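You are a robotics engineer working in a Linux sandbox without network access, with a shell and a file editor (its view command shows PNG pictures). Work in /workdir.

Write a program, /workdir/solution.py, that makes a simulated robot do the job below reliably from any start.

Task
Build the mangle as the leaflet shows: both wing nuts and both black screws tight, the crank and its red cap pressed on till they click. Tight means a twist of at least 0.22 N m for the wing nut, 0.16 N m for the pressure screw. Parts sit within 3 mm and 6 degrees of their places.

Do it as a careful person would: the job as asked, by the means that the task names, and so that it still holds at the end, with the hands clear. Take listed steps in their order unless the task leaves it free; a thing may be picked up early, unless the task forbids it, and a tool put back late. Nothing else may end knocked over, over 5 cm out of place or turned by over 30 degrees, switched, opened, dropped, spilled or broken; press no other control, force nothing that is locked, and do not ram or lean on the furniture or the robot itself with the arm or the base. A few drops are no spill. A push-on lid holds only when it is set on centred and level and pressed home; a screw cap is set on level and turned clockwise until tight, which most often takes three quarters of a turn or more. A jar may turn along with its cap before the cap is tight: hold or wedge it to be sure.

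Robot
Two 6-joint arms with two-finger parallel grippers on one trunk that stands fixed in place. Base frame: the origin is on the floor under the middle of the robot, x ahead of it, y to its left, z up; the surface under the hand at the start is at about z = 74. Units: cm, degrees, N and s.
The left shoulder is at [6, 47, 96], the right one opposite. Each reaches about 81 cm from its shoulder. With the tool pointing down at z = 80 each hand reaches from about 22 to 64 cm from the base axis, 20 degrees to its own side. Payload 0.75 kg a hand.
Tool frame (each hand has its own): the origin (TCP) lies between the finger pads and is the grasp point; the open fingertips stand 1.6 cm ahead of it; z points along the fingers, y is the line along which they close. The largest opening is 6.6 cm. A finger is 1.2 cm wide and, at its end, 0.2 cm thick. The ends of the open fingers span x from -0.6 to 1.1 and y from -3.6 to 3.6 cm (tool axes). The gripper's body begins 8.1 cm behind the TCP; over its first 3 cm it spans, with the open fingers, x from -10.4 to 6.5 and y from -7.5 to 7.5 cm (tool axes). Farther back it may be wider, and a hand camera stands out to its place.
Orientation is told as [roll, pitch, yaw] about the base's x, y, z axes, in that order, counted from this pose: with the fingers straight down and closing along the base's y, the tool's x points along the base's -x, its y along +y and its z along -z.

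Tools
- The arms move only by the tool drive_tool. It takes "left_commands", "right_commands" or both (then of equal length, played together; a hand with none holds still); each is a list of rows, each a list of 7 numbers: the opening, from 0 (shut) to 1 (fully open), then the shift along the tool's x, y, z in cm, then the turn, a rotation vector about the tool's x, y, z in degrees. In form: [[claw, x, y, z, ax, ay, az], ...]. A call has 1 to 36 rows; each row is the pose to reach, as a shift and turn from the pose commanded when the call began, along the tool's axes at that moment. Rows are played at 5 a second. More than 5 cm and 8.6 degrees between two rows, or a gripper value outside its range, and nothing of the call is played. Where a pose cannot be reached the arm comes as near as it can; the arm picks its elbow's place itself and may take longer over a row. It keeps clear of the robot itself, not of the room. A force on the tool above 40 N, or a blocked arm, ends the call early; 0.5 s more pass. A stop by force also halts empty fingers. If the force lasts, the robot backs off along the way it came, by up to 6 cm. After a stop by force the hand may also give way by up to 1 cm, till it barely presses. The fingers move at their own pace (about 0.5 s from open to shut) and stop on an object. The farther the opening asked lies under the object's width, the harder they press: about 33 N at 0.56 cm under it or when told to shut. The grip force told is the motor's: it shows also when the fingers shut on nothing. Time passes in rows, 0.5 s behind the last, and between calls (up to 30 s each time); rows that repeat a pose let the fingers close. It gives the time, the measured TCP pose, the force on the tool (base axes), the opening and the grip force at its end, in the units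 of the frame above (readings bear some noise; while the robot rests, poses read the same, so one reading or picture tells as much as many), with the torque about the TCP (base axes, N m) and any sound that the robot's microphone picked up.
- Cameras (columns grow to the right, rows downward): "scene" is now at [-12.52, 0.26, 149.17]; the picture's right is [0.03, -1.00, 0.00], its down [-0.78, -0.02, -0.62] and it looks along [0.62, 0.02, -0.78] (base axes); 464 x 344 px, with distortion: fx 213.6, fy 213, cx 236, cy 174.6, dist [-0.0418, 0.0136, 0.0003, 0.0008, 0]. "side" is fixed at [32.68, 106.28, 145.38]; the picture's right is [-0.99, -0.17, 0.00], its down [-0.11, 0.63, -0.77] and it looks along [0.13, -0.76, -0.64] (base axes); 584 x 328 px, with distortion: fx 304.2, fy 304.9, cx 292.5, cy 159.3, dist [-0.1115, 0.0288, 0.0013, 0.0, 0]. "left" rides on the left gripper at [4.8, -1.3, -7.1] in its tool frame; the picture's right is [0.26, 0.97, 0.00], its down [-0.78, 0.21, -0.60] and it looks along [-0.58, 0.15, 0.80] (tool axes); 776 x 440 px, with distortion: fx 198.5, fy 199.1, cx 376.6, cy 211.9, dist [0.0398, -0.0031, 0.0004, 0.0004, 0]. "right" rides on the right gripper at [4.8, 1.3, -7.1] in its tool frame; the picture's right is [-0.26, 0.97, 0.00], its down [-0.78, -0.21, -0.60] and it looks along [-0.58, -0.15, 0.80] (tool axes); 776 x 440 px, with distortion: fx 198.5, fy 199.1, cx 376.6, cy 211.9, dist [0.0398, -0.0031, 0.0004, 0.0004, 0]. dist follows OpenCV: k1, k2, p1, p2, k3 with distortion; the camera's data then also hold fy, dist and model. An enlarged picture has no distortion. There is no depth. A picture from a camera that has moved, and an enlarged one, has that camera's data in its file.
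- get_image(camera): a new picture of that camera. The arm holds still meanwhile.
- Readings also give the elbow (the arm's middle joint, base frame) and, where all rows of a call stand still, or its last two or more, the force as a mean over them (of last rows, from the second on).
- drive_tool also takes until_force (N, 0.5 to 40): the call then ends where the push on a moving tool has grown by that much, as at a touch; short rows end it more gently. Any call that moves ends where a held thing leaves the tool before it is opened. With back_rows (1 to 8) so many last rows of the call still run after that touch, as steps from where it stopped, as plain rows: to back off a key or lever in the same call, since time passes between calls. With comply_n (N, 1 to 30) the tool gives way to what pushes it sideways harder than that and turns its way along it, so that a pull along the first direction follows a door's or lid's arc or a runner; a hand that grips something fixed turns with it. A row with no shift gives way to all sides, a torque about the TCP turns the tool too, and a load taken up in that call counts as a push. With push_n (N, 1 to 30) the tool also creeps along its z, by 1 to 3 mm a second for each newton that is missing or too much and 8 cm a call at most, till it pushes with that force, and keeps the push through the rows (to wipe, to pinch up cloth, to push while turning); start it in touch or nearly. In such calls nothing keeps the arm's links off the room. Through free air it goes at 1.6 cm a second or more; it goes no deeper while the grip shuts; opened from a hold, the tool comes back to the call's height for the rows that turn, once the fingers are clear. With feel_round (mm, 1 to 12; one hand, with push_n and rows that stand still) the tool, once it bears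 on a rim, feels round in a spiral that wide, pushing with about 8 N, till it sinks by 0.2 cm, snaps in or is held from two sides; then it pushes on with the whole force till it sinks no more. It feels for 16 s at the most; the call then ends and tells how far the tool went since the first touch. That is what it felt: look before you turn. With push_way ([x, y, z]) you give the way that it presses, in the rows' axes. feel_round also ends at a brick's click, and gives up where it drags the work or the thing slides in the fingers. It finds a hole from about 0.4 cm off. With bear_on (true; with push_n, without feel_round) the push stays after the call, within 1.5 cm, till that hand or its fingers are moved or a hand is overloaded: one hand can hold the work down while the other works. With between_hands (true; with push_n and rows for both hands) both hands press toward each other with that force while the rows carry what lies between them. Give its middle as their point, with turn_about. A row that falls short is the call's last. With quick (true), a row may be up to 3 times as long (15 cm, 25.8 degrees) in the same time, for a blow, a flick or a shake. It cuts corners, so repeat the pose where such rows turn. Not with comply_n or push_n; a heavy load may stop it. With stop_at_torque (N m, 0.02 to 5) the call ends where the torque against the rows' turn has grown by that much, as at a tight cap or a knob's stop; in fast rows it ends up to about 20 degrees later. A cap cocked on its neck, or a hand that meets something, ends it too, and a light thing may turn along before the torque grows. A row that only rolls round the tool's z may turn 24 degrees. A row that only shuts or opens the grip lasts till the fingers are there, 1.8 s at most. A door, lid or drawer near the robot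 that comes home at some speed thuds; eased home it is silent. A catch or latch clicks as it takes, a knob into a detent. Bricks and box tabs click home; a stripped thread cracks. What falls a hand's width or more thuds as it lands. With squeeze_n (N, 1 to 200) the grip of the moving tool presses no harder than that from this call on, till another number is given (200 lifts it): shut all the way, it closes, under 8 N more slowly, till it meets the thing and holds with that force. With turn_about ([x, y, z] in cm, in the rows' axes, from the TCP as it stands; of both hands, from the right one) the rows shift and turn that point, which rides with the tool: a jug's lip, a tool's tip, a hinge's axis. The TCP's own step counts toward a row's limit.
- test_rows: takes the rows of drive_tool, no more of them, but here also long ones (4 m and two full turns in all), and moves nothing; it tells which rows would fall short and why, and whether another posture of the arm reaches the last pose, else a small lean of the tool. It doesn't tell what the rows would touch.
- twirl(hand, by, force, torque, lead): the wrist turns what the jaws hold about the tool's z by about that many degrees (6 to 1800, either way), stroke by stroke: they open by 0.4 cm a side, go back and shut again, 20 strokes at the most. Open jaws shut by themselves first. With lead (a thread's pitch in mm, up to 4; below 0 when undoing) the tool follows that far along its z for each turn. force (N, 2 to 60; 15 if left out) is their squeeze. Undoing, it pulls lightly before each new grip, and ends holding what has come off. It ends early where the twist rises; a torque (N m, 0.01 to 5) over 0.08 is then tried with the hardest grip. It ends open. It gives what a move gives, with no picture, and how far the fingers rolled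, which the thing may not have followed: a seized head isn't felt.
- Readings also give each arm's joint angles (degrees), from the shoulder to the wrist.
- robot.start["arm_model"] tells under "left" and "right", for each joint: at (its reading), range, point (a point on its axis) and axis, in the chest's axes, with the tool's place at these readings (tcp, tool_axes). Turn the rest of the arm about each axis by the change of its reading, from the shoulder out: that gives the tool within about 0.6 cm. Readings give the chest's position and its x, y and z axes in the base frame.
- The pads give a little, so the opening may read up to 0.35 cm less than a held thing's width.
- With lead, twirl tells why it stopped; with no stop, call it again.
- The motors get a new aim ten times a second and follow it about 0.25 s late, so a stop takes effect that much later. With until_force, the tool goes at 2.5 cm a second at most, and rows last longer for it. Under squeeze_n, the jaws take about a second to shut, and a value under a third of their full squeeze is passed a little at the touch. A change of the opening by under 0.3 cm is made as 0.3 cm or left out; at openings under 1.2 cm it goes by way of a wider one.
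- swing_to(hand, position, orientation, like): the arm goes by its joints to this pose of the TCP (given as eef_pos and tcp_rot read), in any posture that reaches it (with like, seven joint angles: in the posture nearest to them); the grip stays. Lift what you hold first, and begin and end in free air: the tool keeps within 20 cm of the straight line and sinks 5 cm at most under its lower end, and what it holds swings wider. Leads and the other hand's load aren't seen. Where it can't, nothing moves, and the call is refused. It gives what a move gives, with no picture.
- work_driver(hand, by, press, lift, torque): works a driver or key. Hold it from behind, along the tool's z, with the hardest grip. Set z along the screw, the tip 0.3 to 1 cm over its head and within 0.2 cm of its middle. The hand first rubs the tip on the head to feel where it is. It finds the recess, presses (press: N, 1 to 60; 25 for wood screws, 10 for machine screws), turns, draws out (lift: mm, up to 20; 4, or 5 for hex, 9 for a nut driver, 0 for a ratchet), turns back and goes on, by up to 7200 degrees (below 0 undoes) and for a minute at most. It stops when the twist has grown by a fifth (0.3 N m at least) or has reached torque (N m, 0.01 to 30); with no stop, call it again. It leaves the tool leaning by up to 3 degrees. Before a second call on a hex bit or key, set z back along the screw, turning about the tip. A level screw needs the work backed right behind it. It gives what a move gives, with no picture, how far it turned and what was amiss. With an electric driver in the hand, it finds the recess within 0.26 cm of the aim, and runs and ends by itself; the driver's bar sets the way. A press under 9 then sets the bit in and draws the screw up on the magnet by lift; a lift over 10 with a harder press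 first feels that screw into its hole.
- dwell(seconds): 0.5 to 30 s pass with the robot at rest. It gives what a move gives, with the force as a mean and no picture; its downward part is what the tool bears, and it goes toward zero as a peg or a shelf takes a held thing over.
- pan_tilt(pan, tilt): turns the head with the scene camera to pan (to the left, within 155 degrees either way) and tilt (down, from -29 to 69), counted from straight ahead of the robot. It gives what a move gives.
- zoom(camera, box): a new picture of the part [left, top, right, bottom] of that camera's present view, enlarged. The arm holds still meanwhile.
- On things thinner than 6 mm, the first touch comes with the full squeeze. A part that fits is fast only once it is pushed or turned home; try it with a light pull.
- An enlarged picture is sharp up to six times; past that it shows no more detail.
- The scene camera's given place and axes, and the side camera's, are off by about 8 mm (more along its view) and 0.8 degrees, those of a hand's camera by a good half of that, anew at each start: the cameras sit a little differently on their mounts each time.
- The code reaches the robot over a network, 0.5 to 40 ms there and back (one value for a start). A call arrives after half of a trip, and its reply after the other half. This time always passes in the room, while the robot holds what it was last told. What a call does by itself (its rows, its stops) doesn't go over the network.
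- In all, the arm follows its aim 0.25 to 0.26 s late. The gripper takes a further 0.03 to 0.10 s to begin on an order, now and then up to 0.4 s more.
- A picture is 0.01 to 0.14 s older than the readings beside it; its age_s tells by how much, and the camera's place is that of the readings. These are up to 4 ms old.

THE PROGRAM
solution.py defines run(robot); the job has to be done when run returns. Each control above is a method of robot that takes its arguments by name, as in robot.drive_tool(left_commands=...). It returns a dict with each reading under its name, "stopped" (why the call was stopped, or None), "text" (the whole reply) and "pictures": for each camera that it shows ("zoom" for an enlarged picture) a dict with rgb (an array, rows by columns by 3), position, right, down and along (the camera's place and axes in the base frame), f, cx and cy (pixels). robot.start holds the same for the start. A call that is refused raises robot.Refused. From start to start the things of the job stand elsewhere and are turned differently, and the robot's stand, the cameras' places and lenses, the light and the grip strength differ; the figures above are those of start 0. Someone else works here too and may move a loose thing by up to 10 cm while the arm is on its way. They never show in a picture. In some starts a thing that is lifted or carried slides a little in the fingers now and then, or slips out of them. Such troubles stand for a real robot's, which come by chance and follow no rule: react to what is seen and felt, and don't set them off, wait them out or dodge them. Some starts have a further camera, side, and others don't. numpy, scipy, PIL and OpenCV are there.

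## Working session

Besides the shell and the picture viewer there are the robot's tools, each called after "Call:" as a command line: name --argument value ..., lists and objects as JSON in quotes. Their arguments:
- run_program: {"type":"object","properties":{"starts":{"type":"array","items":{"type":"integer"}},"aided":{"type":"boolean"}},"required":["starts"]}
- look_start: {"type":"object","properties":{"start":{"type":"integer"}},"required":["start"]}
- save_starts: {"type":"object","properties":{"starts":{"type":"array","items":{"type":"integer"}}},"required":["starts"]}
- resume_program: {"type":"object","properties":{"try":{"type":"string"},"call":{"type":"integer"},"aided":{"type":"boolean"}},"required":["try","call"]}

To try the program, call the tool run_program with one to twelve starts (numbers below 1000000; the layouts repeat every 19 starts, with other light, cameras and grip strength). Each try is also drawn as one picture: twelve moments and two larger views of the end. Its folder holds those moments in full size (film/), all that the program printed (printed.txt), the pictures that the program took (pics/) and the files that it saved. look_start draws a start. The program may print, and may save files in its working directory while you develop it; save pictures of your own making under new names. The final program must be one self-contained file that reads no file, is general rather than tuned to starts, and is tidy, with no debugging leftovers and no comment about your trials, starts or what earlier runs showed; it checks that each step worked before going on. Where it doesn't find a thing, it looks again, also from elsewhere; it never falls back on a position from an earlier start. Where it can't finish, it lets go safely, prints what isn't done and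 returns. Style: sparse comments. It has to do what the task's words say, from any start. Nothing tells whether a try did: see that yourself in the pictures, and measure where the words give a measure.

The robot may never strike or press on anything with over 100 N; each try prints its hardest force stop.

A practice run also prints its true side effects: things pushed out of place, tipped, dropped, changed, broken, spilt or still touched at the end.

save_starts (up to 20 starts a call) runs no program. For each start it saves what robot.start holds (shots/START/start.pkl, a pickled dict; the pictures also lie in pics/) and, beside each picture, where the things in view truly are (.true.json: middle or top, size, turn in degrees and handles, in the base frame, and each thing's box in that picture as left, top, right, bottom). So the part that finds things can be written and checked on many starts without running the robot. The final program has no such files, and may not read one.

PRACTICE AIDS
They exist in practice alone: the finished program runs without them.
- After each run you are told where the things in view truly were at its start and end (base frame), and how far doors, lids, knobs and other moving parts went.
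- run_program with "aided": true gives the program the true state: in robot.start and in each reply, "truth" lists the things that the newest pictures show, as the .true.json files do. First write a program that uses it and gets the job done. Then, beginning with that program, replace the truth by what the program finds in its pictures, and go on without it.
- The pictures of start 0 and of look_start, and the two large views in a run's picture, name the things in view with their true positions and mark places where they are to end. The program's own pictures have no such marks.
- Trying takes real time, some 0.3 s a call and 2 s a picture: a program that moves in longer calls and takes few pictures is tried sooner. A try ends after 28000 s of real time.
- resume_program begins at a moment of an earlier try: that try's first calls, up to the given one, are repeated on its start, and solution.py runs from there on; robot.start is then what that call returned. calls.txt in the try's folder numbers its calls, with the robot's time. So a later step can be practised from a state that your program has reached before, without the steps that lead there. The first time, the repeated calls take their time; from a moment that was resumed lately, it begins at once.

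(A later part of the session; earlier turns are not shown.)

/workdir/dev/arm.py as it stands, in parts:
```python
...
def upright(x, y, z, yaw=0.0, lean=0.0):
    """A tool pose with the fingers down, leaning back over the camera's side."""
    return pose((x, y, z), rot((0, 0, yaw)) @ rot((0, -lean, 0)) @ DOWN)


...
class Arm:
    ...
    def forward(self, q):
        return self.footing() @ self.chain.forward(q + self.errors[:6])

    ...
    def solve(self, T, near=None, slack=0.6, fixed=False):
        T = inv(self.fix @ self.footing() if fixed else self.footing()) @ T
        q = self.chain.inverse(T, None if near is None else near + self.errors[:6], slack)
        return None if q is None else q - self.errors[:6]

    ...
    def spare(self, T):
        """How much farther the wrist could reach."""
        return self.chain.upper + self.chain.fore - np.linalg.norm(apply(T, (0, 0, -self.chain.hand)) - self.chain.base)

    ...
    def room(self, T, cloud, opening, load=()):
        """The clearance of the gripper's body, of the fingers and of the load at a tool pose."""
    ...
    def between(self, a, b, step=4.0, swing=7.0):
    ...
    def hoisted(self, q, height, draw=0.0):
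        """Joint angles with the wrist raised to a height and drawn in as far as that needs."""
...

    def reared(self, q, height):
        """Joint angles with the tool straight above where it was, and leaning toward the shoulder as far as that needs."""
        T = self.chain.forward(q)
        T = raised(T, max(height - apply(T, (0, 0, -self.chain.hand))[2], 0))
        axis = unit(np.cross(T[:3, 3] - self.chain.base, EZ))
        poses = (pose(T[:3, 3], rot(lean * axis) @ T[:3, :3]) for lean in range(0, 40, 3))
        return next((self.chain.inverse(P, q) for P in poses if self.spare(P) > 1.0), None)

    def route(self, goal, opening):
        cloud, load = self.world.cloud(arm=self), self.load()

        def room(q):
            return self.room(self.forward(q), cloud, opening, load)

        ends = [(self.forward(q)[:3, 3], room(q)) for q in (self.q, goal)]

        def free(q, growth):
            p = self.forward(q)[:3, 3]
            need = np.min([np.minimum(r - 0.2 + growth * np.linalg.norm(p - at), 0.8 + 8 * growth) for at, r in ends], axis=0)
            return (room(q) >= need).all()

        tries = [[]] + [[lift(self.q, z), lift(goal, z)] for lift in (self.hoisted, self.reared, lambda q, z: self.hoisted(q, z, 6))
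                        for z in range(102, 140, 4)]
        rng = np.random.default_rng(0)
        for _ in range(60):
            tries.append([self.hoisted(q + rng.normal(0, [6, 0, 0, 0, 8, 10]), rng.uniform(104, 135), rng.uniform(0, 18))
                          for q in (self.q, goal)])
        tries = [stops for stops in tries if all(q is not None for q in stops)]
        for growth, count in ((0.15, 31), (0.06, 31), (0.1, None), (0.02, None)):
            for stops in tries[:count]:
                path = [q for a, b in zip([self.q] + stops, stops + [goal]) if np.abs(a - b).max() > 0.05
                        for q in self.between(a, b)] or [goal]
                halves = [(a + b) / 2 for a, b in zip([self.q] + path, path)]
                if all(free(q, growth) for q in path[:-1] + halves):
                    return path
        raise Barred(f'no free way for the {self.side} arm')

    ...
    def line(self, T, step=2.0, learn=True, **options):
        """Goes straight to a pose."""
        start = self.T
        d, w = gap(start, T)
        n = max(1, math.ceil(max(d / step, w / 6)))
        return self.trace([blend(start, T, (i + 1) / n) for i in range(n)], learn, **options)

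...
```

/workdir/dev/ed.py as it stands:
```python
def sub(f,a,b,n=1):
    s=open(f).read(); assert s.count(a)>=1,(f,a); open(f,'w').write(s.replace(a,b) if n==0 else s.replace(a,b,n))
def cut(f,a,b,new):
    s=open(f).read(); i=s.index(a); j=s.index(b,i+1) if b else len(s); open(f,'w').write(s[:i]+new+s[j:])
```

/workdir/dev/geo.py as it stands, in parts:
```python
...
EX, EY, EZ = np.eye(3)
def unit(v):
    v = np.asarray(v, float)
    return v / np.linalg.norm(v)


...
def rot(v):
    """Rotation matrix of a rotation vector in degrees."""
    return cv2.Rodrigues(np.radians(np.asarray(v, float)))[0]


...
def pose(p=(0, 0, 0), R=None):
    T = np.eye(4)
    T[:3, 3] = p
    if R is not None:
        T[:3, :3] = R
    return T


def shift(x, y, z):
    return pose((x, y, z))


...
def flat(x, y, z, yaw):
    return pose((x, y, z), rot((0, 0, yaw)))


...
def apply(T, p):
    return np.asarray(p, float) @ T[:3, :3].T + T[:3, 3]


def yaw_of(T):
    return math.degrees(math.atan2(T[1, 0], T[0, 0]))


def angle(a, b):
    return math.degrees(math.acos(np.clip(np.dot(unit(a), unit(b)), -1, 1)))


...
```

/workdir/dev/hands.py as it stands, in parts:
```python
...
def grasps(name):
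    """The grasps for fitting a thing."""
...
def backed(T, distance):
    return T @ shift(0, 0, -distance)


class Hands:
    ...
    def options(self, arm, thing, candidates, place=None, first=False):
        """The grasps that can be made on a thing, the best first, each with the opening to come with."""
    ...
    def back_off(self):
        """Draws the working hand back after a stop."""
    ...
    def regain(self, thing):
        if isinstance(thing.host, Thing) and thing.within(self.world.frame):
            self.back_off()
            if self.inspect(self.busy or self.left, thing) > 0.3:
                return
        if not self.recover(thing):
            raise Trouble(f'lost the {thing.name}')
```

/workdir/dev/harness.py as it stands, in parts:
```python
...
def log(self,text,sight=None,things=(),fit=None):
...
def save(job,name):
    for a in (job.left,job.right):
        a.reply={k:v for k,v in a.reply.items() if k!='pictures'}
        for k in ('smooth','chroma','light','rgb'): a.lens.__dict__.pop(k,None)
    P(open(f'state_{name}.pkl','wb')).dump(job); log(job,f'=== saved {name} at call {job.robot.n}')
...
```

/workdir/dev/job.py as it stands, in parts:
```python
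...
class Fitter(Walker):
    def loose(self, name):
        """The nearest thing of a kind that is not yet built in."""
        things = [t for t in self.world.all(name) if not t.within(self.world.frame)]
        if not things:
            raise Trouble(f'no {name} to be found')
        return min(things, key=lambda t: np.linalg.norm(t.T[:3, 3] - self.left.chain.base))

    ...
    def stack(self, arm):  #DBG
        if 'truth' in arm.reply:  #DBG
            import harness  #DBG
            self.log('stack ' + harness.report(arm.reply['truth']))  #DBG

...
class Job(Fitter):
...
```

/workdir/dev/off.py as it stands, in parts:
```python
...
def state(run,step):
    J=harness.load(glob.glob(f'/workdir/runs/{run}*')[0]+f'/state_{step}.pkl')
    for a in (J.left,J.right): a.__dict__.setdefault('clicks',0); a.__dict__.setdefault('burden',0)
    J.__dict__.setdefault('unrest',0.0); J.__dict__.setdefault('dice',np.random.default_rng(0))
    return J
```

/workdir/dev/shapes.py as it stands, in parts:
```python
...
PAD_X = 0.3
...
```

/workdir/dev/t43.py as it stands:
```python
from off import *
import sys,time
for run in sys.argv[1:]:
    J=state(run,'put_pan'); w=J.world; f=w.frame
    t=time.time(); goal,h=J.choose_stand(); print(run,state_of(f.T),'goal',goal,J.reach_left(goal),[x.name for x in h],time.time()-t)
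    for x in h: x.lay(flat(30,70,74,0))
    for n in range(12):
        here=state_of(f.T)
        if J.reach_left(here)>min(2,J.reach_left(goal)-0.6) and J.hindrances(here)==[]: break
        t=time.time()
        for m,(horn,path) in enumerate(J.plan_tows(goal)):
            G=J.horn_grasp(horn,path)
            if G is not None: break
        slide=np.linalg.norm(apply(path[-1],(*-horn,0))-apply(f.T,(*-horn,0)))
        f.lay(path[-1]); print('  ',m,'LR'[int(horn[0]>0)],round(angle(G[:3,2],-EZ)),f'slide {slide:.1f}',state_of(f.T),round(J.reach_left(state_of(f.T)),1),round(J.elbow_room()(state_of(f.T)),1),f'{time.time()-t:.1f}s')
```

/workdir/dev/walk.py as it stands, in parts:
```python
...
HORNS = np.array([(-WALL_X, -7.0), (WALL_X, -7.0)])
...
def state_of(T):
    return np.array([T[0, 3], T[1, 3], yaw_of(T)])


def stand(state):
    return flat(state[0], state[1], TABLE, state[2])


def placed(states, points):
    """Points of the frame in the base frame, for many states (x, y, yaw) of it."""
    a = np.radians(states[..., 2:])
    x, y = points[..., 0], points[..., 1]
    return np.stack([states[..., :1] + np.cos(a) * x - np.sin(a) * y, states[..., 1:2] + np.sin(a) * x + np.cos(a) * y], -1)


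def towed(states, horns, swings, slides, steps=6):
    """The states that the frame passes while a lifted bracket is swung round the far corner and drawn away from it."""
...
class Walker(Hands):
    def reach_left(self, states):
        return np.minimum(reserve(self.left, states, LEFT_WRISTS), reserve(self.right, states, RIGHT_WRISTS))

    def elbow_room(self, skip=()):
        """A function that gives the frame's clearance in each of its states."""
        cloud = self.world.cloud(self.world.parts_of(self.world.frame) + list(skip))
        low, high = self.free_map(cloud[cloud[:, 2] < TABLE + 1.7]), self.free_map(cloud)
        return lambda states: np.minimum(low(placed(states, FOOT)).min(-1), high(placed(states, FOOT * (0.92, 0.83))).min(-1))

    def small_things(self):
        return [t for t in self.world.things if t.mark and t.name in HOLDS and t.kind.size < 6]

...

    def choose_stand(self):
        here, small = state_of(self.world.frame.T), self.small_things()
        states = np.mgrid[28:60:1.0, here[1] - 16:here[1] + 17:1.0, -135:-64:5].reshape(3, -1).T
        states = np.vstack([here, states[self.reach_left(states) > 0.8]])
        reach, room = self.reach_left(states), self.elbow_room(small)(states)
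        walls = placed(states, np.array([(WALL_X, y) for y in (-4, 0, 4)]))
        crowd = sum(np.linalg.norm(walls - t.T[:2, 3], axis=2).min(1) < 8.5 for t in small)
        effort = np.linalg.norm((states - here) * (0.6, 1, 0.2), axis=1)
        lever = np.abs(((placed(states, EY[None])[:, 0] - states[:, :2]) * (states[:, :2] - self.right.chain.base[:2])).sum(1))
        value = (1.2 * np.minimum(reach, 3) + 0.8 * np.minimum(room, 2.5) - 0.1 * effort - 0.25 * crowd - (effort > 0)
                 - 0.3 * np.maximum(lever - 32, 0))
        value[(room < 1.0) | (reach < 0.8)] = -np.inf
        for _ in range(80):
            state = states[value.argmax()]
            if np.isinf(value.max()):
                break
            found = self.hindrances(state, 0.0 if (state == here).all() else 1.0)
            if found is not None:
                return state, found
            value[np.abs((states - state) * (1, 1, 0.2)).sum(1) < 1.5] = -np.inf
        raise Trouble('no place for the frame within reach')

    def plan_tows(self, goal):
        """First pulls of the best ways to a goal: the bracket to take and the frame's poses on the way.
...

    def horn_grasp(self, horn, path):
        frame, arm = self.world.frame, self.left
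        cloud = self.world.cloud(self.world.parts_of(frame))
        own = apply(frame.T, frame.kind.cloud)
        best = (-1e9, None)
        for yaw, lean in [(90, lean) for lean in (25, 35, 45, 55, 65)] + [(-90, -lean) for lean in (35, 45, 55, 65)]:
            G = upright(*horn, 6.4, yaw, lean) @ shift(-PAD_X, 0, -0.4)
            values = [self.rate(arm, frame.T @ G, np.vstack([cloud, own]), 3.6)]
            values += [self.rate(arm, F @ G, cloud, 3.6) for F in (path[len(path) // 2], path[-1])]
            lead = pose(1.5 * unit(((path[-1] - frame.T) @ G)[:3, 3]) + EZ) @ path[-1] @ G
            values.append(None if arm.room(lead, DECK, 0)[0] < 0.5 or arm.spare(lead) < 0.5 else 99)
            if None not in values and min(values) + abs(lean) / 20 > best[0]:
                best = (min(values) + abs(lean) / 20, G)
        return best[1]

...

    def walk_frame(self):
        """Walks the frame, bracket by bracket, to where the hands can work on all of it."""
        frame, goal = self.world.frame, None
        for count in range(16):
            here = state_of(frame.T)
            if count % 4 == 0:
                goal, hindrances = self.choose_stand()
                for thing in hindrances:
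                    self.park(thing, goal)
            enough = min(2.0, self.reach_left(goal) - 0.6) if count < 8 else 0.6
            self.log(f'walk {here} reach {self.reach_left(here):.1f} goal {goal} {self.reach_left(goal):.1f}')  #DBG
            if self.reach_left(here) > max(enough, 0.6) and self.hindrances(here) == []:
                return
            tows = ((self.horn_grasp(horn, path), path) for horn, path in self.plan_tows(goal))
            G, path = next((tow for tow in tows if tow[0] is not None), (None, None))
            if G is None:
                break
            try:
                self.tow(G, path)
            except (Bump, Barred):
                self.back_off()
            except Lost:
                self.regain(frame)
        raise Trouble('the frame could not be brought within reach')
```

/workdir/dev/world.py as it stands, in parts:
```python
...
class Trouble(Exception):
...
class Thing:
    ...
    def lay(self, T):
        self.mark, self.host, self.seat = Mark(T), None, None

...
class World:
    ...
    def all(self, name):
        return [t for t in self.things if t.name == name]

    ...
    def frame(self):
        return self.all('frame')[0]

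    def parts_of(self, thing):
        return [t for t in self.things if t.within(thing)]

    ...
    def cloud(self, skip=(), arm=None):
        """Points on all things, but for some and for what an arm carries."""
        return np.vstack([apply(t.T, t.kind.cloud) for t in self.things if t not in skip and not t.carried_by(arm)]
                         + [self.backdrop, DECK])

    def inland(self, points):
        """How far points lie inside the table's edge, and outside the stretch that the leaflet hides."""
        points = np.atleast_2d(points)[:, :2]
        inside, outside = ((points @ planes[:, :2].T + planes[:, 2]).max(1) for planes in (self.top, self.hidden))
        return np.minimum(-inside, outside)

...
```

```bash
cd /workdir/dev; cat harness.py drive.py off.py an.py tows.py lg ed.py; python t43.py 054_start7
```

```text
# development harness: counts calls, saves states for resume_program, saves debug pictures
import pickle,sys,json,os,traceback
from pfit import draw
from geo import *
np.set_printoptions(precision=2,suppress=True,linewidth=200)
class Proxy:
    def __init__(s,r,n=0): s._r=r; s.n=n; s.start=r.start; s.Refused=r.Refused; s.t=r.start['time']
    def __getattr__(s,k):
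        if k.startswith('_'): raise AttributeError(k)
        f=getattr(s._r,k)
        def call(**kw):
            s.n+=1; r=f(**kw); s.t=r.get('time',s.t)
            if r.get('stopped') and 'torque' not in r['stopped'] or 'heard' in r: LOG.write(f"  [{s.n}] {k} stopped={r.get('stopped')} heard={r.get('heard')}\n"); LOG.flush()
            with open('texts.txt','a') as o: o.write(f"#{s.n} {k} { {a:b for a,b in kw.items() if 'commands' not in a} } keys={[a for a in r if not a.startswith(('left_','right_'))]}\n{r.get('text')}\n")
            return r
        return call
    def __getstate__(s): return {'n':s.n}
    def __setstate__(s,d): s.__dict__.update(d)
LOG=None; K=[0]
def log(self,text,sight=None,things=(),fit=None):
    tag=''
    if sight is not None:
        K[0]+=1; tag=f' <{K[0]}>'; back=inv(sight.camera); items=[]
        for t in things:
            X=fit.T if fit is not None and t is things[0] else back@t.T
            items.append((t.shape,X,self.world.screens(sight,[t,*t.merged])))
        cv2.imwrite(f'dbg/{K[0]}.jpg',draw(sight.view,items,False)[:,:,::-1],[1,92])
        cv2.imwrite(f'dbg/{K[0]}r.png',sight.view.rgb[:,:,::-1])
        v=sight.view
        P(open(f'dbg/{K[0]}.pkl','wb')).dump(dict(text=text,view={k:getattr(v,k,None) for k in ('f','c','dist','told','tint','level')},camera=sight.camera,lens=sight.lens,items=items,names=[t.name for t in things],priors=[back@t.T for t in things]))
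    LOG.write(f'[{self.robot.n} {self.robot.t:.0f}s] {text}{tag}\n'); LOG.flush()
class P(pickle.Pickler):
    def persistent_id(s,o):
        if type(o).__name__ not in ('Kind','Shape'): return None
        from shapes import KINDS
        for k,v in KINDS.items():
            if o is v: return ('kind',k)
            if o is v.shape: return ('shape',k)
        import shapes
        for i,v in enumerate(shapes.FINGERS+[shapes.TOPPED_FRAME]):
            if o is v: return ('other',i)
class U(pickle.Unpickler):
    def persistent_load(s,p):
        from shapes import KINDS
        import shapes
        if p[0]=='other': return (shapes.FINGERS+[shapes.TOPPED_FRAME])[p[1]]
        return KINDS[p[1]] if p[0]=='kind' else KINDS[p[1]].shape
def save(job,name):
    for a in (job.left,job.right):
        a.reply={k:v for k,v in a.reply.items() if k!='pictures'}
        for k in ('smooth','chroma','light','rgb'): a.lens.__dict__.pop(k,None)
    P(open(f'state_{name}.pkl','wb')).dump(job); log(job,f'=== saved {name} at call {job.robot.n}')
def load(f): return U(open(f,'rb')).load()
def begin(robot,cls,state=None):
    global LOG
    LOG=open('log.txt','w'); os.makedirs('dbg',exist_ok=True); cls.log=log; cls.save=save
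    if state:
        job=load(state)
        for t in job.world.things:
            t.__dict__.setdefault('merged',[]); t.__dict__.setdefault('grasp',None); t.__dict__.setdefault('source',None)
            if t.name=='screw' and t.host is not None and getattr(t.host,'name','')=='block': t.seat[2,3]=0.6
        job.__dict__.setdefault('unrest',0.0); job.__dict__.setdefault('dice',np.random.default_rng(0))
        job.robot.__init__(robot,job.robot.n)
        for a in (job.left,job.right): a.__dict__.setdefault('clicks',0); a.__dict__.setdefault('burden',0); a.__dict__.setdefault('trail',a.command); a.read(robot.start)
        return job
    return cls(Proxy(robot))

def failed():
    tb=traceback.format_exc(); LOG.write(tb); LOG.flush(); print(tb[-120:])
def guard(f):
    def run(robot):
        t0=time.time()
        try: f(robot)
        except Exception:
            tb=traceback.format_exc(); LOG.write(tb); LOG.flush(); print(tb[-120:])
        print('real',round(time.time()-t0))
    return run

def report(items):
    F=[x for x in items if 'frame' in x['name']]
    if not F: return ''
    F=F[0]; R=rot((0,0,F['yaw'])); out=[]
    for x in items:
        p=R.T@(np.array(x['centre'])-F['centre'])
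        if np.abs(p[:2]).max()<16 and x is not F: out.append(f"{x['name'][:14]} {p[0]:.2f} {p[1]:.2f} {x['centre'][2]-74:.2f} t{x['tilt']}")
    return f"frame {F['centre']} {F['yaw']} | "+' | '.join(out)
# usage: drive.py [RUN STATE] -> writes a development solution.py; prints the call to resume at
import sys,re,glob
STEPS='survey prepare put_pan walk_frame put_brass put_rollers put_red put_springs put_buttons put_bar put_nuts put_screws put_boards put_crank put_cap'.split()
state=None; steps=STEPS
a=sys.argv[1:]
until=[x[1:] for x in a if x[0]==':']; a=[x for x in a if x[0]!=':']
if a:
    d=glob.glob(f'/workdir/runs/{a[0]}*')[0]; state=f'{d}/state_{a[1]}.pkl'; steps=STEPS[STEPS.index(a[1])+1:]
    print(d.split('/')[-1],re.search(f'saved {a[1]} at call (\\d+)',open(d+'/log.txt').read())[1])
if until: steps=steps[:steps.index(until[0])+1]
open('/workdir/solution.py','w').write(f'''import sys; sys.path.insert(0,'/workdir/dev')
from job import *
import harness
@harness.guard
def run(robot):
    J=harness.begin(robot,Job,{state!r})
    try:
        for step in {steps!r}:
            getattr(J,step)(); J.save(step)
    except Exception:
        harness.failed(); J.withdraw()
    else:
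        if step=='put_cap': J.withdraw()
''')
# offline helpers: load a saved state with a robot that does nothing
from job import *
import harness,glob
Job.log=lambda self,text,*a,**k: print(text)
def state(run,step):
    J=harness.load(glob.glob(f'/workdir/runs/{run}*')[0]+f'/state_{step}.pkl')
    for a in (J.left,J.right): a.__dict__.setdefault('clicks',0); a.__dict__.setdefault('burden',0)
    J.__dict__.setdefault('unrest',0.0); J.__dict__.setdefault('dice',np.random.default_rng(0))
    return J
# an.py RUNPREFIX... : one line for each part, with all that is unusual
import sys,glob,re
import numpy as np
def vec(s): return np.array([float(x) for x in s.split()])
for pre in sys.argv[1:]:
  for d in sorted(glob.glob(f'/workdir/runs/{pre}*')):
    print('=====',d.split('/')[-1]); out=''
    for l in open(d+'/log.txt'):
        m=re.match(r'\[(\d+) (\d+)s\] +(.*)',l)
        if not m:
            if 'stopped=' in l: out+=' {'+re.sub(r'drive_tool|stopped=None|heard=None| +',' ',l.strip())[:70]+'}'
            elif 'Trouble:' in l or 'Error' in l: out+='\n'+l.strip()
            continue
        n,t,x=m.groups(); tag=(re.findall(r'<\d+>',x) or [''])[0]; V=[vec(v) for v in re.findall(r'\[([-\d. e]+)\]',x)]; num=re.findall(r'(?<![\d.\[-])\d\.\d\d(?![\d\]])',re.sub(r'\[.*?\]','',x))
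        w=x.split()[0]
        if w in('fetch','shift','carry'):
            x=re.sub(r' lean 0| height 0.0| bearing| lean','',x).replace(' height ',' h'); x=re.sub(r' to \[.*\] ?\S*','',x)
            out+=f'\n{n} '+x.replace('fetch ','')
        elif w=='spot':
            if 'weak' not in x and max(map(float,num))<0.5: out+=f' spot{num}{tag}'.replace("'",'')
        elif w=='take':
            if np.abs(V[0][:3]).max()>0.3: out+=f' miss{V[0][:3]}'
        elif w=='holds':
            s=[float(a) for a in num]; v=V[1] if s[1]>s[0]+0.025 else V[0]
            if max(s)<0.4 or np.abs(v[:3]).max()>0.2 or np.abs(v[3:]).max()>2.5: out+=f' holds{max(s)}{v[[0,2,4]]}{tag}'
        elif w=='locate':
            if 'failed' in x or float(num[0])<0.4 or np.abs(V[0][:3]).max()>0.25: out+=' '+re.sub(r' fix.*','',x)+(str(V[0][:3]) if V else '')+tag
        elif w=='rubbed': out+=f' rub{V[0][2]}'
        elif w=='seated': out+=f' S{num[0]}/{num[1] if len(num)>1 else x.split()[-1]}{last if float(num[0])<0.45 or len(num)<2 or float(num[1])>0.45 else ""}'
        elif w=='inspect': last=tag
        elif w=='walk': out+=f'\n{n} '+re.sub(r' +',' ',x) if 'walk' not in out[-120:] else ' w'+re.search(r'reach (\S+)',x)[1]
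        elif w=='turns': out+=' '+x[:11]
        elif w=='push': out+=f' p{x.split()[1]}'
        elif w=='shaft': out+=f' shaft{num[0]}{V[0][1:]}'
        elif w=='===':
            if x.split()[2] in('prepare','put_pan','walk_frame','put_red','put_buttons','put_bar','put_nuts','put_screws','put_boards','put_cap'): out+=f' ={x.split()[2]}@{x.split()[-1]}'
        elif w in('recover','search','back','note'): out+=' |'+re.sub(r' +',' ',x)[:70]
    print(re.sub(r'\[ +','[',re.sub(r' +',' ',out)).strip())
import sys,re,glob
for d in sorted(glob.glob(f'/workdir/runs/{sys.argv[1]}*')):
    print(d.split('/')[-1]); out=''
    for l in open(d+'/log.txt'):
        l=re.sub(r'\[ +','[',re.sub(r' +',' ',l))
        r=lambda s:'('+','.join(f'{float(x):.{0 if abs(float(x))>60 else 1}f}' for x in s.split())+')'
        if m:=re.search(r'walk \[(.*?)\] reach (\S+) goal \[(.*?)\]',l): out+=f'\n{r(m[1])} r{m[2]} g{r(m[3])}'
        elif m:=re.search(r'tow (\S+) (\S+) to \[(.*?)\]',l): out+=f' {m[1]}->{r(m[3])}'
        elif m:=re.search(r'towed \[(.*?)\] f \[(.*?)\]',l): out+=f' {r(m[1])[:-1].rsplit(",",1)[0]})f'+r(m[2]).replace('.0','')
        elif 'stopped=st' in l: out+=' STOP'
        elif 'recover' in l or 'back off' in l or 'shift' in l and out: out+=' '+' '.join(l.split()[2:4])
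        elif 'saved walk_frame' in l: break
    print(out.strip())
#!/bin/bash
# lg RUNPREFIX [from-pattern] : log without traceback noise
f=$(ls -d /workdir/runs/$1*|head -1)/log.txt
if [ -n "$2" ]; then sed -n "/$2/,\$p" $f; else cat $f; fi | grep -v "^    \|calibrate\|^$\|^During\|^Traceback" | sed 's/  File "\/workdir\/dev\//  /; s/\[ */[/g; s/  */ /g' | cut -c1-170
def sub(f,a,b,n=1):
    s=open(f).read(); assert s.count(a)>=1,(f,a); open(f,'w').write(s.replace(a,b) if n==0 else s.replace(a,b,n))
def cut(f,a,b,new):
    s=open(f).read(); i=s.index(a); j=s.index(b,i+1) if b else len(s); open(f,'w').write(s[:i]+new+s[j:])
054_start7 [ 56.44  10.6  -84.97] goal [ 36.   13.6 -95. ] 1.8525263038142228 [] 0.15835976600646973
   0 R 45 slide 0.0 [ 54.61  11.82 -94.97] -11.2 2.5 1.1s
   0 L 35 slide 8.0 [ 42.69  10.84 -62.97] -5.5 1.3 1.1s
   3 L 35 slide 0.0 [ 42.53  10.55 -61.47] -5.6 1.5 1.1s
   1 L 35 slide 0.0 [ 42.69  10.84 -62.97] -5.5 1.3 1.1s
   3 L 35 slide 0.0 [ 42.53  10.55 -61.47] -5.6 1.5 1.3s
   1 L 35 slide 0.0 [ 42.69  10.84 -62.97] -5.5 1.3 1.3s
   3 L 35 slide 0.0 [ 42.53  10.55 -61.47] -5.6 1.5 1.3s
   1 L 35 slide 0.0 [ 42.69  10.84 -62.97] -5.5 1.3 1.2s
   3 L 35 slide 0.0 [ 42.53  10.55 -61.47] -5.6 1.5 1.2s
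   1 L 35 slide 0.0 [ 42.69  10.84 -62.97] -5.5 1.3 1.3s
   3 L 35 slide 0.0 [ 42.53  10.55 -61.47] -5.6 1.5 1.5s
   1 L 35 slide 0.0 [ 42.69  10.84 -62.97] -5.5 1.3 1.7s
```

```bash
cd /workdir/dev; cat plot.py; cat > t44.py <<'EOF'
from off import *
import sys
from PIL import Image, ImageDraw
def top(J,states=(),name='/workdir/pics/a.png',extra=()):
    S=7; im=Image.new('RGB',(130*S,80*S),'white'); d=ImageDraw.Draw(im)
    P=lambda p:((95-p[1])*S,(80-p[0])*S)
    c=J.world.cloud(J.world.parts_of(J.world.frame))
    for p in c:
        x,y=P(p); h=p[2]-TABLE; d.ellipse([x-1,y-1,x+1,y+1],fill=(0,0,255) if h<1.7 else (255,0,0))
    g=np.mgrid[10:80:1.0,-35:95:1.0].reshape(2,-1).T
    for p in g[np.abs(J.world.inland(g))<0.5]:
        x,y=P(p); d.point([x,y],fill='black')
    for i,s in enumerate(states):
        q=placed(np.array(s),np.array([(-12.2,-7.7),(12.2,-7.7),(12.2,7.7),(-12.2,7.7),(-12.2,-7.7)]))
        d.line([P(p) for p in q],fill=['black','green','orange','purple'][min(i,3)])
    for a in (J.left,J.right):
        x,y=P(a.chain.base); d.ellipse([x-5,y-5,x+5,y+5],fill='black')
    im.save(name)
    return im
if __name__=='__main__':
    ims=[]
    for run in sys.argv[1:]:
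        J=state(run,'put_pan'); goal,h=J.choose_stand()
        ims.append(top(J,[state_of(J.world.frame.T),goal]))
    im=Image.new('RGB',(ims[0].width,sum(i.height for i in ims)))
    for n,i in enumerate(ims): im.paste(i,(0,n*i.height))
    im.save('/workdir/pics/a.png')
EOF
python t44.py 054_start7 054_start5
```

```text
import cv2,numpy as np
def scatter(x,y,c=None,s=3,title='',w=320,h=260,line=False):
    im=np.full((h,w,3),255,np.uint8); x=np.asarray(x,float); y=np.asarray(y,float)
    x0,x1,y0,y1=x.min(),x.max()+1e-9,y.min(),y.max()+1e-9
    u=30+(x-x0)/(x1-x0)*(w-40); v=h-20-(y-y0)/(y1-y0)*(h-40)
    if y0<0<y1: yy=int(h-20+y0/(y1-y0)*(h-40)); cv2.line(im,(0,yy),(w,yy),(200,200,200))
    for i in range(len(x)):
        col=(0,0,0) if c is None else c[i]
        cv2.circle(im,(int(u[i]),int(v[i])),int(np.broadcast_to(s,x.shape)[i]),col,-1)
        if line and i: cv2.line(im,(int(u[i]),int(v[i])),(int(u[i-1]),int(v[i-1])),col)
    for t,p in ((f'{y1:.2f}',(0,22)),(f'{y0:.2f}',(0,h-20)),(f'{x0:.2f}',(30,h-4)),(f'{x1:.2f}',(w-50,h-4)),(title,(100,12))): cv2.putText(im,t,p,0,.4,(0,0,0),1,cv2.LINE_AA)
    return im
```

View /workdir/pics/a.png

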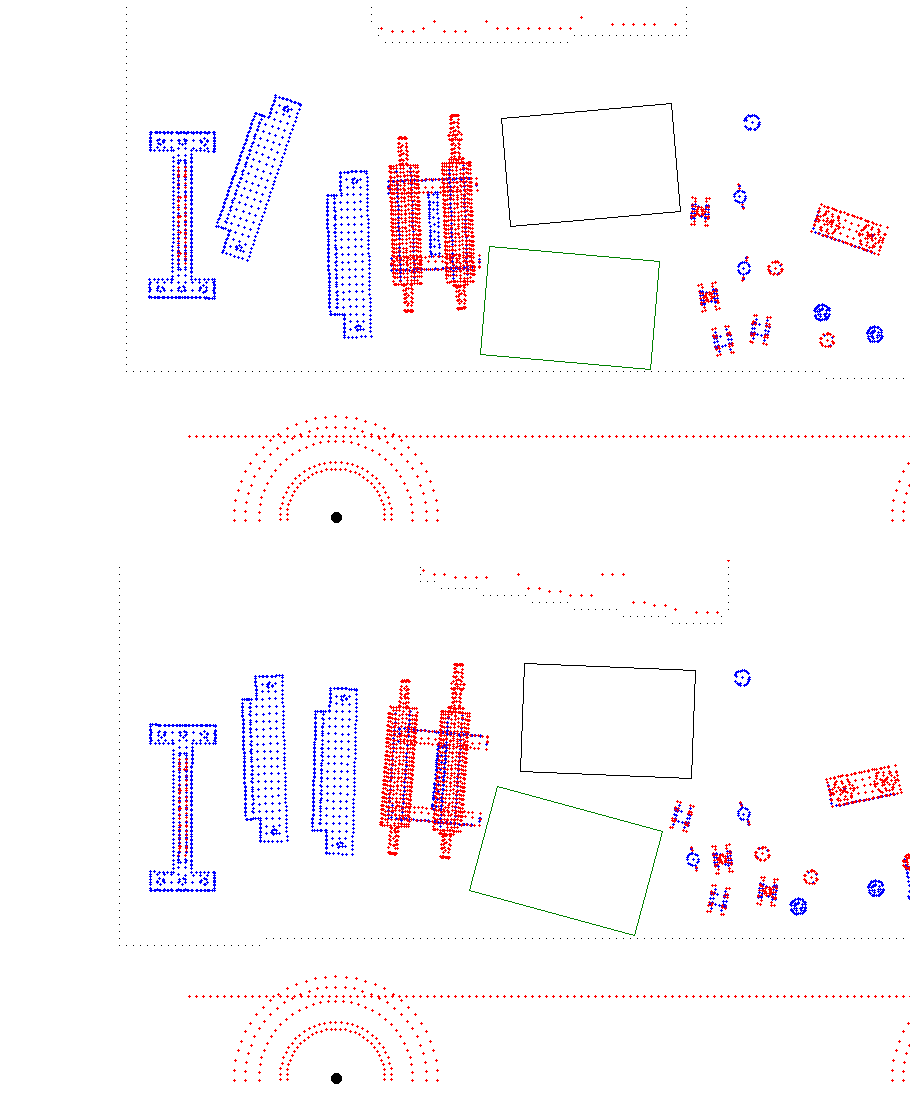

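```bash
cd /workdir/dev; cat > t45.py <<'EOF'
from off import *
J=state('054_start7','put_pan'); w=J.world; f=w.frame
goal,h=J.choose_stand()
f.lay(stand(np.array([42.69,10.84,-62.97])))
arm=J.left
cloud = w.cloud(w.parts_of(f)); own = apply(f.T, f.kind.cloud)
for m,(horn,path) in enumerate(J.plan_tows(goal)):
    if m>5: break
    print(horn,state_of(path[-1]))
    for yaw, lean in [(90, lean) for lean in (25, 35, 45, 55, 65)] + [(-90, -lean) for lean in (35, 45, 55, 65)]:
        G = upright(*horn, 6.4, yaw, lean) @ shift(-PAD_X, 0, -0.4)
        if m==0: print('  ',yaw,lean,[ (round(arm.spare(F@G),1), arm.room(F@G,cloud,3.6)[:2], None if arm.solve(F@G) is None else round(arm.solve(F@G)[4])) for F in (f.T,path[-1])])
EOF
python t45.py; grep -n "DECK\|^BODY" shapes.py world.py | head; sed -n '/def cloud/,/return/p' world.py
```

```text
[10.5 -7. ] [ 36.27  13.52 -94.97]
   90 25 [(np.float64(1.1), array([7.41, 4.23]), 82), (np.float64(15.6), array([1.98, 4.  ]), 47)]
   90 35 [(np.float64(1.1), array([6.29, 4.42]), 83), (np.float64(16.8), array([0.34, 4.54]), 47)]
   90 45 [(np.float64(1.0), array([5.25, 4.33]), 86), (np.float64(17.7), array([-0.14,  3.19]), 51)]
   90 55 [(np.float64(0.6), array([3.92, 3.82]), None), (np.float64(18.1), array([-0.41,  1.55]), 58)]
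   90 65 [(np.float64(0.1), array([2.04, 2.91]), None), (np.float64(18.1), array([-0.86,  1.41]), 66)]
   -90 -35 [(np.float64(1.1), array([5.08, 4.34]), 83), (np.float64(17.0), array([-1.35,  4.07]), 47)]
   -90 -45 [(np.float64(0.9), array([3.11, 4.01]), 86), (np.float64(17.8), array([-3.89,  2.66]), 51)]
   -90 -55 [(np.float64(0.6), array([1.05, 3.45]), None), (np.float64(18.1), array([-5.86,  1.11]), 58)]
   -90 -65 [(np.float64(0.0), array([-0.57,  2.69]), None), (np.float64(18.1), array([-5.64,  1.41]), 66)]
[10.5 -7. ] [ 37.53  12.63 -87.97]
[10.5 -7. ] [ 38.69  12.   -81.97]
[-10.5  -7. ] [ 42.53  10.55 -61.47]
[-10.5  -7. ] [ 42.86  11.13 -64.47]
[-10.5  -7. ] [ 45.09  11.71 -72.97]
shapes.py:23:BODY = Shape([], plain=[
world.py:5:DECK = np.array([(17.6, y, z) for y in range(-68, 69) for z in (78, 81, 83.8)]
world.py:173:                         + [self.backdrop, DECK])
    def cloud(self, skip=(), arm=None):
        """Points on all things, but for some and for what an arm carries."""
        return np.vstack([apply(t.T, t.kind.cloud) for t in self.things if t not in skip and not t.carried_by(arm)]
```

```bash
cd /workdir/dev; cp walk.py bak/walk_055.py; python - <<'EOF'
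from ed import *
f='walk.py'
cut(f,"    def choose_stand(self):","    def horn_grasp(",'''    def choose_stand(self, inertia=1.0):
        """The state to bring the frame to, which may be its present one, and the things to move first."""
        here, small = state_of(self.world.frame.T), self.small_things()
        states = np.mgrid[28:60:1.0, here[1] - 16:here[1] + 17:1.0, -135:-64:5].reshape(3, -1).T
        states = np.vstack([here, states[self.reach_left(states) > 0.8]])
        reach, room = self.reach_left(states), self.elbow_room(small)(states)
        walls = placed(states, np.array([(WALL_X, y) for y in (-4, 0, 4)]))
        crowd = sum(np.linalg.norm(walls - t.T[:2, 3], axis=2).min(1) < 8.5 for t in small)
        effort = np.linalg.norm((states - here) * (0.6, 1, 0.2), axis=1)
        lever = np.abs(((placed(states, EY[None])[:, 0] - states[:, :2]) * (states[:, :2] - self.right.chain.base[:2])).sum(1))
        value = (1.2 * np.minimum(reach, 3) + 0.8 * np.minimum(room, 2.5) - 0.1 * effort - 0.25 * crowd
                 - inertia * (effort > 0) - 0.3 * np.maximum(lever - 32, 0))
        value[(room < np.where(effort > 0, 1.0, 0.2)) | (reach < 0.7)] = -np.inf
        for _ in range(80):
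            state = states[value.argmax()]
            if np.isinf(value.max()):
                break
            found = self.hindrances(state, 0.0 if (state == here).all() else 1.0)
            if found is not None:
                return state, found
            value[np.abs((states - state) * (1, 1, 0.2)).sum(1) < 1.5 * (value.argmax() > 0) + 1e-6] = -np.inf
        raise Trouble('no place for the frame within reach')

    def horn_reach(self, states, horns):
        """How much reach the left arm has left for taking a bracket, at the best lean that keeps it off the deck."""
        leans = np.radians([25, 38, 50, 62])
        spots = placed(states[:, :, None], (horns[:, None] - np.outer(np.sin(leans), (0, 20)))[:, None, :, None])[..., 0, :]
        across = np.linalg.norm(spots - self.left.chain.base[:2], axis=-1)
        spare = self.left.chain.upper + self.left.chain.fore - np.hypot(across, 24 * np.cos(leans) - 14)
        return np.where(spots[..., 0] > DECK[0, 0] + 1.5, spare, -9).min(1).max(-1)

    def plan_tows(self, goal, slack):
        """First pulls of the best ways to a goal: the bracket to take and the frame's poses on the way.
        The arm is too weak across its reach to slide the frame there."""
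        here, base = state_of(self.world.frame.T), self.left.chain.base[:2]
        clearance = self.elbow_room()
        need = min(clearance(here), clearance(goal), 1.3) - 0.1
        moves = np.array([(k, j * swing, slide) for k in (0, 1) for swing in (1.5, 4, 7, 10, 14, 19, 25, 32) for j in (1, -1)
                          for slide in (-3, -1.5, 0, 1.5, 3, 5, 8)])
        states, firsts, spent, ends = here[None], np.array([-1]), np.zeros(1), {}
        for depth in range(8):
            i, j = (a.ravel() for a in np.mgrid[:len(states), :len(moves)])
            horns = HORNS[moves[j, 0].astype(int)]
            paths = towed(states[i], horns, *moves[j, 1:].T)
            off = np.linalg.norm((paths[:, -1] - goal) * (1, 1, 0.25), axis=1)
            way, at = placed(paths[:, 2], horns[:, None])[:, 0] - paths[:, 2, :2], paths[:, 2, :2] - base
            lever = np.abs(way[:, 0] * at[:, 1] - way[:, 1] * at[:, 0]) / np.linalg.norm(HORNS[0])
            cost = spent[i] + 0.7 + 0.01 * np.abs(moves[j, 1]) + np.abs(moves[j, 2]) * (0.05 + 50 * (lever > 33))
            k = np.argsort(off + cost)[:6000]
            room = clearance(paths[k]).min(1)
            reach = self.horn_reach(np.stack([states[i[k]], paths[k, -1]], 1), horns[k])
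            keep = (room >= need) & (reach > slack) & (cost[k] < 50)
            k, room = k[keep], room[keep]
            if not len(k):
                break
            cost[k] += 0.5 * np.maximum(2.5 - room, 0)
            first = np.where(firsts[i] < 0, j, firsts[i])
            for n in k[:600]:
                ends[first[n]] = min(ends.get(first[n], 1e9), 2 * off[n] + cost[n])
            k = k[np.sort(np.unique(np.round(paths[k, -1] * (0.8, 0.8, 0.3)), axis=0, return_index=True)[1])][:160]
            states, firsts, spent = paths[k, -1], first[k], cost[k]
        for j in sorted(ends, key=ends.get):
            horn = HORNS[int(moves[j, 0])]
            yield horn, [stand(s) for s in towed(here[None], horn[None], *moves[j, 1:, None])[0]]

''')
cut(f,"    def walk_frame(self):",None,'''    def walk_frame(self):
        """Walks the frame, bracket by bracket, to where the hands can work on all of it."""
        frame, slack = self.world.frame, 1.2
        for count in range(20):
            here = state_of(frame.T)
            goal, hindrances = self.choose_stand(1.0 + 0.15 * count)
            self.log(f'walk {here} reach {self.reach_left(here):.1f} goal {goal} {self.reach_left(goal):.1f}')  #DBG
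            for thing in hindrances:
                self.park(thing, goal)
            if (goal == here).all():
                return
            tows = ((n, self.horn_grasp(horn, path), path) for n, (horn, path) in enumerate(self.plan_tows(goal, slack)))
            n, G, path = next((tow for tow in tows if tow[1] is not None), (0, None, None))
            slack = min(slack + 0.5, 3.0) if n else slack
            if G is None:
                break
            try:
                self.tow(G, path)
            except (Bump, Barred):
                self.back_off()
            except Lost:
                self.regain(frame)
        raise Trouble('the frame could not be brought within reach')
''')
EOF
cat > t43.py <<'EOF'
from off import *
import sys,time
rng=np.random.default_rng(1)
def tow(self,G,path):
    f=self.world.frame; horn=G[:2,3]
    print('      tow','LR'[int(horn[0]>0)],round(angle(G[:3,2],-EZ)),f'{yaw_of(inv(f.T)@path[-1]):.0f}',round(self.elbow_room()(state_of(path[-1])),1))
    f.lay(stand(state_of(path[-1])+rng.normal(0,[0.3,0.3,1.5])))
def park(self,t,goal): print('      park',t.name); t.lay(flat(30,90,74,0))
Job.tow=tow; Job.park=park
for run in sys.argv[1:]:
    J=state(run,'put_pan'); print(run); t=time.time()
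    try: J.walk_frame()
    except Trouble as e: print(e)
    print(time.time()-t)
EOF
python t43.py 054_start7 054_start5 054_start4 | paste - - | cut -c1-140
```

```text
054_start7	walk [ 56.44  10.6  -84.97] reach -14.3 goal [ 36.   13.6 -95. ] 1.9
      tow L 35 19 2.0	walk [ 47.01  12.01 -65.48] reach -7.7 goal [  37.     14.01 -100.  ] 2.0
      tow R 45 -10 1.7	walk [ 44.48  12.82 -74.81] reach -5.1 goal [ 36.    13.82 -95.  ] 2.0
      tow L 45 10 1.8	walk [ 43.03  11.22 -64.26] reach -5.5 goal [ 35.    13.22 -90.  ] 1.8
      tow R 35 -19 1.2	walk [ 39.14  12.48 -82.44] reach -1.6 goal [ 36.    13.48 -95.  ] 1.8
      tow L 35 -2 2.6	walk [ 41.09  10.34 -84.66] reach -4.2 goal [ 36.    13.34 -95.  ] 1.7
      tow L 35 7 2.5	walk [ 39.05  10.35 -78.1 ] reach -3.2 goal [ 35.    13.35 -90.  ] 1.9
      tow R 25 -14 2.3	walk [ 36.12  11.75 -92.09] reach 0.2 goal [ 36.    13.75 -95.  ] 2.0
      tow L 35 -4 1.2	walk [ 36.11  13.91 -94.58] reach 2.0 goal [ 36.11  13.91 -94.58] 2.0
9.735973119735718	054_start5
walk [ 57.     8.18 -92.13] reach -15.5 goal [  37.     14.18 -105.  ] 2.6	      park brass bearing
      tow R 45 -4 4.0	walk [ 55.49   8.16 -96.39] reach -14.0 goal [  37.     14.16 -105.  ] 2.6
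      tow L 45 10 5.2	walk [ 53.5    7.04 -86.07] reach -14.4 goal [  37.     14.04 -105.  ] 2.5
      tow R 45 -25 2.9	walk [  50.1    10.38 -111.63] reach -8.7 goal [  37.     14.38 -105.  ] 2.8
      tow L 45 10 2.5	walk [  48.61    9.93 -100.64] reach -7.8 goal [  37.     13.93 -105.  ] 2.4
      tow L 45 -1 2.1	walk [  49.31    8.17 -101.89] reach -9.4 goal [  37.     14.17 -105.  ] 2.6
      tow R 35 -10 2.7	walk [  47.94    9.5  -112.91] reach -7.7 goal [  37.    14.5 -105. ] 2.9
      tow L 45 25 2.3	walk [ 39.98  11.11 -88.06] reach -2.7 goal [  37.     14.11 -105.  ] 2.6
      tow R 25 -10 2.3	walk [ 38.25  12.44 -98.82] reach 0.1 goal [  37.     14.44 -105.  ] 2.8
      tow R 25 -7 1.2	walk [  37.35   13.82 -105.34] reach 2.2 goal [  37.35   13.82 -105.34] 2.2
11.835042238235474	054_start4
walk [ 54.13  22.11 -93.71] reach -5.3 goal [  42.     23.11 -100.  ] 5.3	      tow L 45 25 1.4
walk [ 47.4   20.36 -69.46] reach -4.3 goal [ 38.    23.36 -90.  ] 7.1	      tow R 35 -32 2.3
walk [  41.59   23.43 -100.09] reach 5.7 goal [  41.59   23.43 -100.09] 5.7	2.803199529647827
```

```bash
cd /workdir/dev; ./lg 054_start4 "saved walk_frame" | head -24; cat > t46.py <<'EOF'
from off import *
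J=state('054_start4','walk_frame'); a=J.left; w=J.world
print(a.T,a.opening,state_of(w.frame.T),a.room(a.T,w.cloud(),a.opening))
for z in range(102,140,8):
    for nm,lift in (('h',a.hoisted),('r',a.reared)):
        q=lift(a.q,z)
        if q is not None: print(nm,z,[tuple(np.round(a.room(a.forward(x),w.cloud(),4.6)[:2],1).tolist()) for x in a.between(a.q,q)][:5])
EOF
python t46.py; sed -n 1,40p shapes.py | cut -c1-170
```

```text
[159 249s] === saved walk_frame at call 159
[159 249s] fetch brass bearing lean 0 height 5.2
[159 249s] note Barred('no free way for the left arm')
[159 249s] back off
[160 251s] fetch brass bearing lean 0 height 5.2
[160 251s] note Barred('no free way for the left arm')
[160 251s] back off
[161 252s] fetch brass bearing lean 0 height 5.2
[161 252s] note Barred('no free way for the left arm')
[161 252s] back off
[162 253s] fetch brass bearing lean 0 height 5.2
[166 265s] spot brass bearing 0.57 edges 0.51 <29>
[172 271s] take brass bearing left miss [0.13 0.12 0.08 -0.23 0.16 -0.27] opening 2.3 settle [0.22, 0.06]
 [174] drive_tool stopped=stopped in row 4 (left hand): the held thing left the tool; the commanded pose is now the measured one heard=None
[174 274s] recover brass bearing near [32.94 1.15 74. ]
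[178 278s] search brass bearing 0.52 [32.64 2.18 74. ] [-0. 0. 1.]
[179 278s] search brass bearing 0.52 [32.65 2.18 74. ] [0. -0. 1.] <30>
[179 278s] fetch brass bearing lean 0 height 5.2
[181 283s] spot brass bearing 0.61 edges 0.58 <31>
[185 287s] take brass bearing left miss [0.02 0.05 0.1 0.06 -0.04 -0.12] opening 2.3 settle [0.12, 0.05]
[188 292s] locate 0.44 n 934 fix [0.04 0.03 -0.06 0.09 -0.13 -0.01] <32>
[189 292s] holds brass bearing 0.52 [0.03 0.01 0. -0.08 0.04 -0.31] 0.52 [0.04 0.01 -0. -0.15 -0.17 -0.41] <33>
[191 294s] locate 0.45 n 855 fix [-0.02 -0.01 -0.02 -0. -0.03 0.04] <34>
[192 294s] holds brass bearing 0.53 [0. 0. -0.01 0.03 -0.04 -0.1 ] 0.53 [0.01 0. -0.02 0.06 -0.17 -0.12] <35>
[[ 0.68 -0.35  0.64 39.92]
 [-0.26 -0.94 -0.24 35.33]
 [ 0.68  0.   -0.73 81.25]
 [ 0.    0.    0.    1.  ]] 4.61 [  43.27   22.87 -112.5 ] [3.92 1.29 9.  ]
h 102 [(3.7, 1.0), (4.3, 1.1), (5.1, 1.4)]
r 102 [(3.7, 1.0), (4.3, 1.1), (5.1, 1.4)]
from vis import *

# ---------------------------------------------------------------- the hand and the parts (cm)

TABLE = 74.0
TIP = 1.6
PAD_X = 0.3


def finger_shapes():
    wedge = np.array([(0.874, 0, TIP), (-0.146, 0, TIP), (1.746, 0.427, -3), (-1.744, 0.427, -3),
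                      (0.874, 0.065, TIP), (-0.146, 0.065, TIP), (1.773, 2.129, -3), (-1.744, 2.129, -3)])
    root = np.array([(x, y, z) for x, z in ((1.75, -3), (-1.75, -3), (1.9, -4), (1.9, -9), (-1.9, -9), (-2.3, -5.3))
                     for y in (0.5, 2.13 if z == -3 else 2.6)])
    hump = np.array([(1.92 + 0.9 * math.cos(a), y, -5.15 + 0.9 * math.sin(a)) for a in np.arange(10) * np.pi / 5
                     for y in (0.6, 2.6)])
    return [[s * (1, k, 1) for s in (wedge, root, hump)] for k in (1, -1)]


FINGERS = [Shape([], plain=s) for s in finger_shapes()]


BODY = Shape([], plain=[
    np.vstack([box(-1.9, 1.9, -7.7, 7.7, -10.1, -7.7), box(-2.5, 2.2, -7.7, 7.7, -10.1, -9.5), box(-3.4, 3, -2, 2, -10.1, -9.5)]),
    box(-3.5, 2.6, -2.6, 2.6, -14, -9.5), box(-3.5, 3.5, -3.5, 3.5, -23, -14),
    slab(-2.2, 2.2, [(-10.4, -9.6), (-11.45, -12.1), (-8.1, -13.8), (-3.3, -13.8), (-3.3, -10.2)])[:, [1, 0, 2]],
    slab(-2.1, 2.1, [(1.9, -8.4), (5.7, -7.3), (6.65, -8.5), (5.15, -9.7), (1.9, -9.4)])[:, [1, 0, 2]]])


def fingers(T, opening):
    return [(f, T @ shift(0, k * opening / 2, 0)) for f, k in zip(FINGERS, (1, -1))]


def find_mount(view, told, opening):
    """The tool's true pose in the hand camera's frame, from the outline of the fingertips."""
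    solids = [s[0] + (0, k * opening / 2, 0) for s, k in zip(finger_shapes(), (1, -1))]
    tips = Shape(solids, step=0.12, only=lambda p: p[:, 2] > -2.6)
    prior = spread(0.4, 0.4, 0.5, 0.3, 0.3, 0.3)
    fits = [refine(view, tips, T, prior, reaches=(20, 10, 5, 3), anchor=told)
            for _, T in slide(view, tips, told, 0.11 * view.f[0], keep=3)]
```

```bash
cd /workdir/dev; python - <<'EOF'
from ed import *
f='arm.py'
sub(f,'''    def reared(self, q, height):
        """Joint angles with the tool straight above where it was, and leaning toward the shoulder as far as that needs."""
        T = self.chain.forward(q)
''','''    def reared(self, q, height, plumb=False):
        """Joint angles with the tool straight above where it was, and leaning toward the shoulder as far as that needs."""
        T = self.chain.forward(q)
        if plumb:
            T = pose(T[:3, 3], rot(angle(T[:3, 2], -EZ) * unit(np.cross(EZ, T[:3, 2]))) @ T[:3, :3])
''')
sub(f,'''        tries = [[]] + [[lift(self.q, z), lift(goal, z)] for lift in (self.hoisted, self.reared, lambda q, z: self.hoisted(q, z, 6))
                        for z in range(102, 140, 4)]
''','''        lifts = (self.hoisted, self.reared, lambda q, z: self.hoisted(q, z, 6), lambda q, z: self.reared(q, z, True))
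        tries = [[]] + [[lift(self.q, z), lift(goal, z)] for lift in lifts for z in range(102, 140, 4)]
        plain = sum(all(q is not None for q in stops) for stops in tries)
''')
sub(f,"((0.15, 31), (0.06, 31), (0.1, None), (0.02, None))","((0.15, plain), (0.06, plain), (0.1, None), (0.02, None))")
EOF
grep -n "def unit" -A3 geo.py; grep -n "def inverse" -A42 geo.py; cat >> t46.py <<'EOF'
b=J.loose('brass bearing'); v,G,o=J.options(a,b,grasps(b.name))[0]
p=a.route(a.solve(backed(b.T@G,6)),4.6); print(len(p))
EOF
python t46.py | tail -1
```

```text
19:def unit(v):
20-    v = np.asarray(v, float)
21-    return v / np.linalg.norm(v)
22-
137:    def inverse(self, T, near=None, slack=0.0):
138-        """Joint angles for a tool pose, or None where it is out of reach."""
139-        w = T[:3, 3] - T[:3, 2] * self.hand - self.base
140-        d = np.linalg.norm(w)
141-        if d > self.upper + self.fore - slack or d < 8:
142-            return None
143-        azimuth = math.degrees(math.atan2(w[1], w[0]))
144-        bend = math.degrees(math.acos((d * d - self.upper ** 2 - self.fore ** 2) / (2 * self.upper * self.fore)))
145-        lift = math.degrees(math.acos((d * d + self.upper ** 2 - self.fore ** 2) / (2 * d * self.upper)))
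146-        q1 = math.degrees(math.atan2(math.hypot(w[0], w[1]), w[2])) - lift - self.crook
147-        q2 = bend + self.crook
148-        M = (rot((0, 0, azimuth)) @ rot((0, q1 + q2 - 90, 0))).T @ T[:3, :3] @ self.mount.T
149-        best = None
150-        for s in (1, -1):
151-            q4 = s * math.degrees(math.acos(np.clip(M[0, 0], -1, 1)))
152-            q3 = math.degrees(math.atan2(s * M[1, 0], -s * M[2, 0]))
153-            q5 = math.degrees(math.atan2(s * M[0, 1], s * M[0, 2]))
154-            q = np.array([azimuth, q1, q2, q3, q4, q5]) * self.signs
155-            if near is not None:
156-                q[3:] = near[3:] + wrap(q[3:] - near[3:])
157-                if best is None or np.abs(q - near).sum() < np.abs(best - near).sum():
158-                    best = q
159-            elif s == 1:
160-                best = q
161-        if (best < self.limits[:, 0] + 2 * slack).any() or (best > self.limits[:, 1] - 2 * slack).any():
162-            return None
163-        return best
r 102 [(3.7, 1.0), (4.3, 1.1), (5.1, 1.4)]Traceback (most recent call last):
  File "/workdir/dev/t46.py", line 9, in <module>
    p=a.route(a.solve(backed(b.T@G,6)),4.6); print(len(p))
  File "/workdir/dev/arm.py", line 157, in route
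    raise Barred(f'no free way for the {self.side} arm')
world.Barred: no free way for the left arm
```

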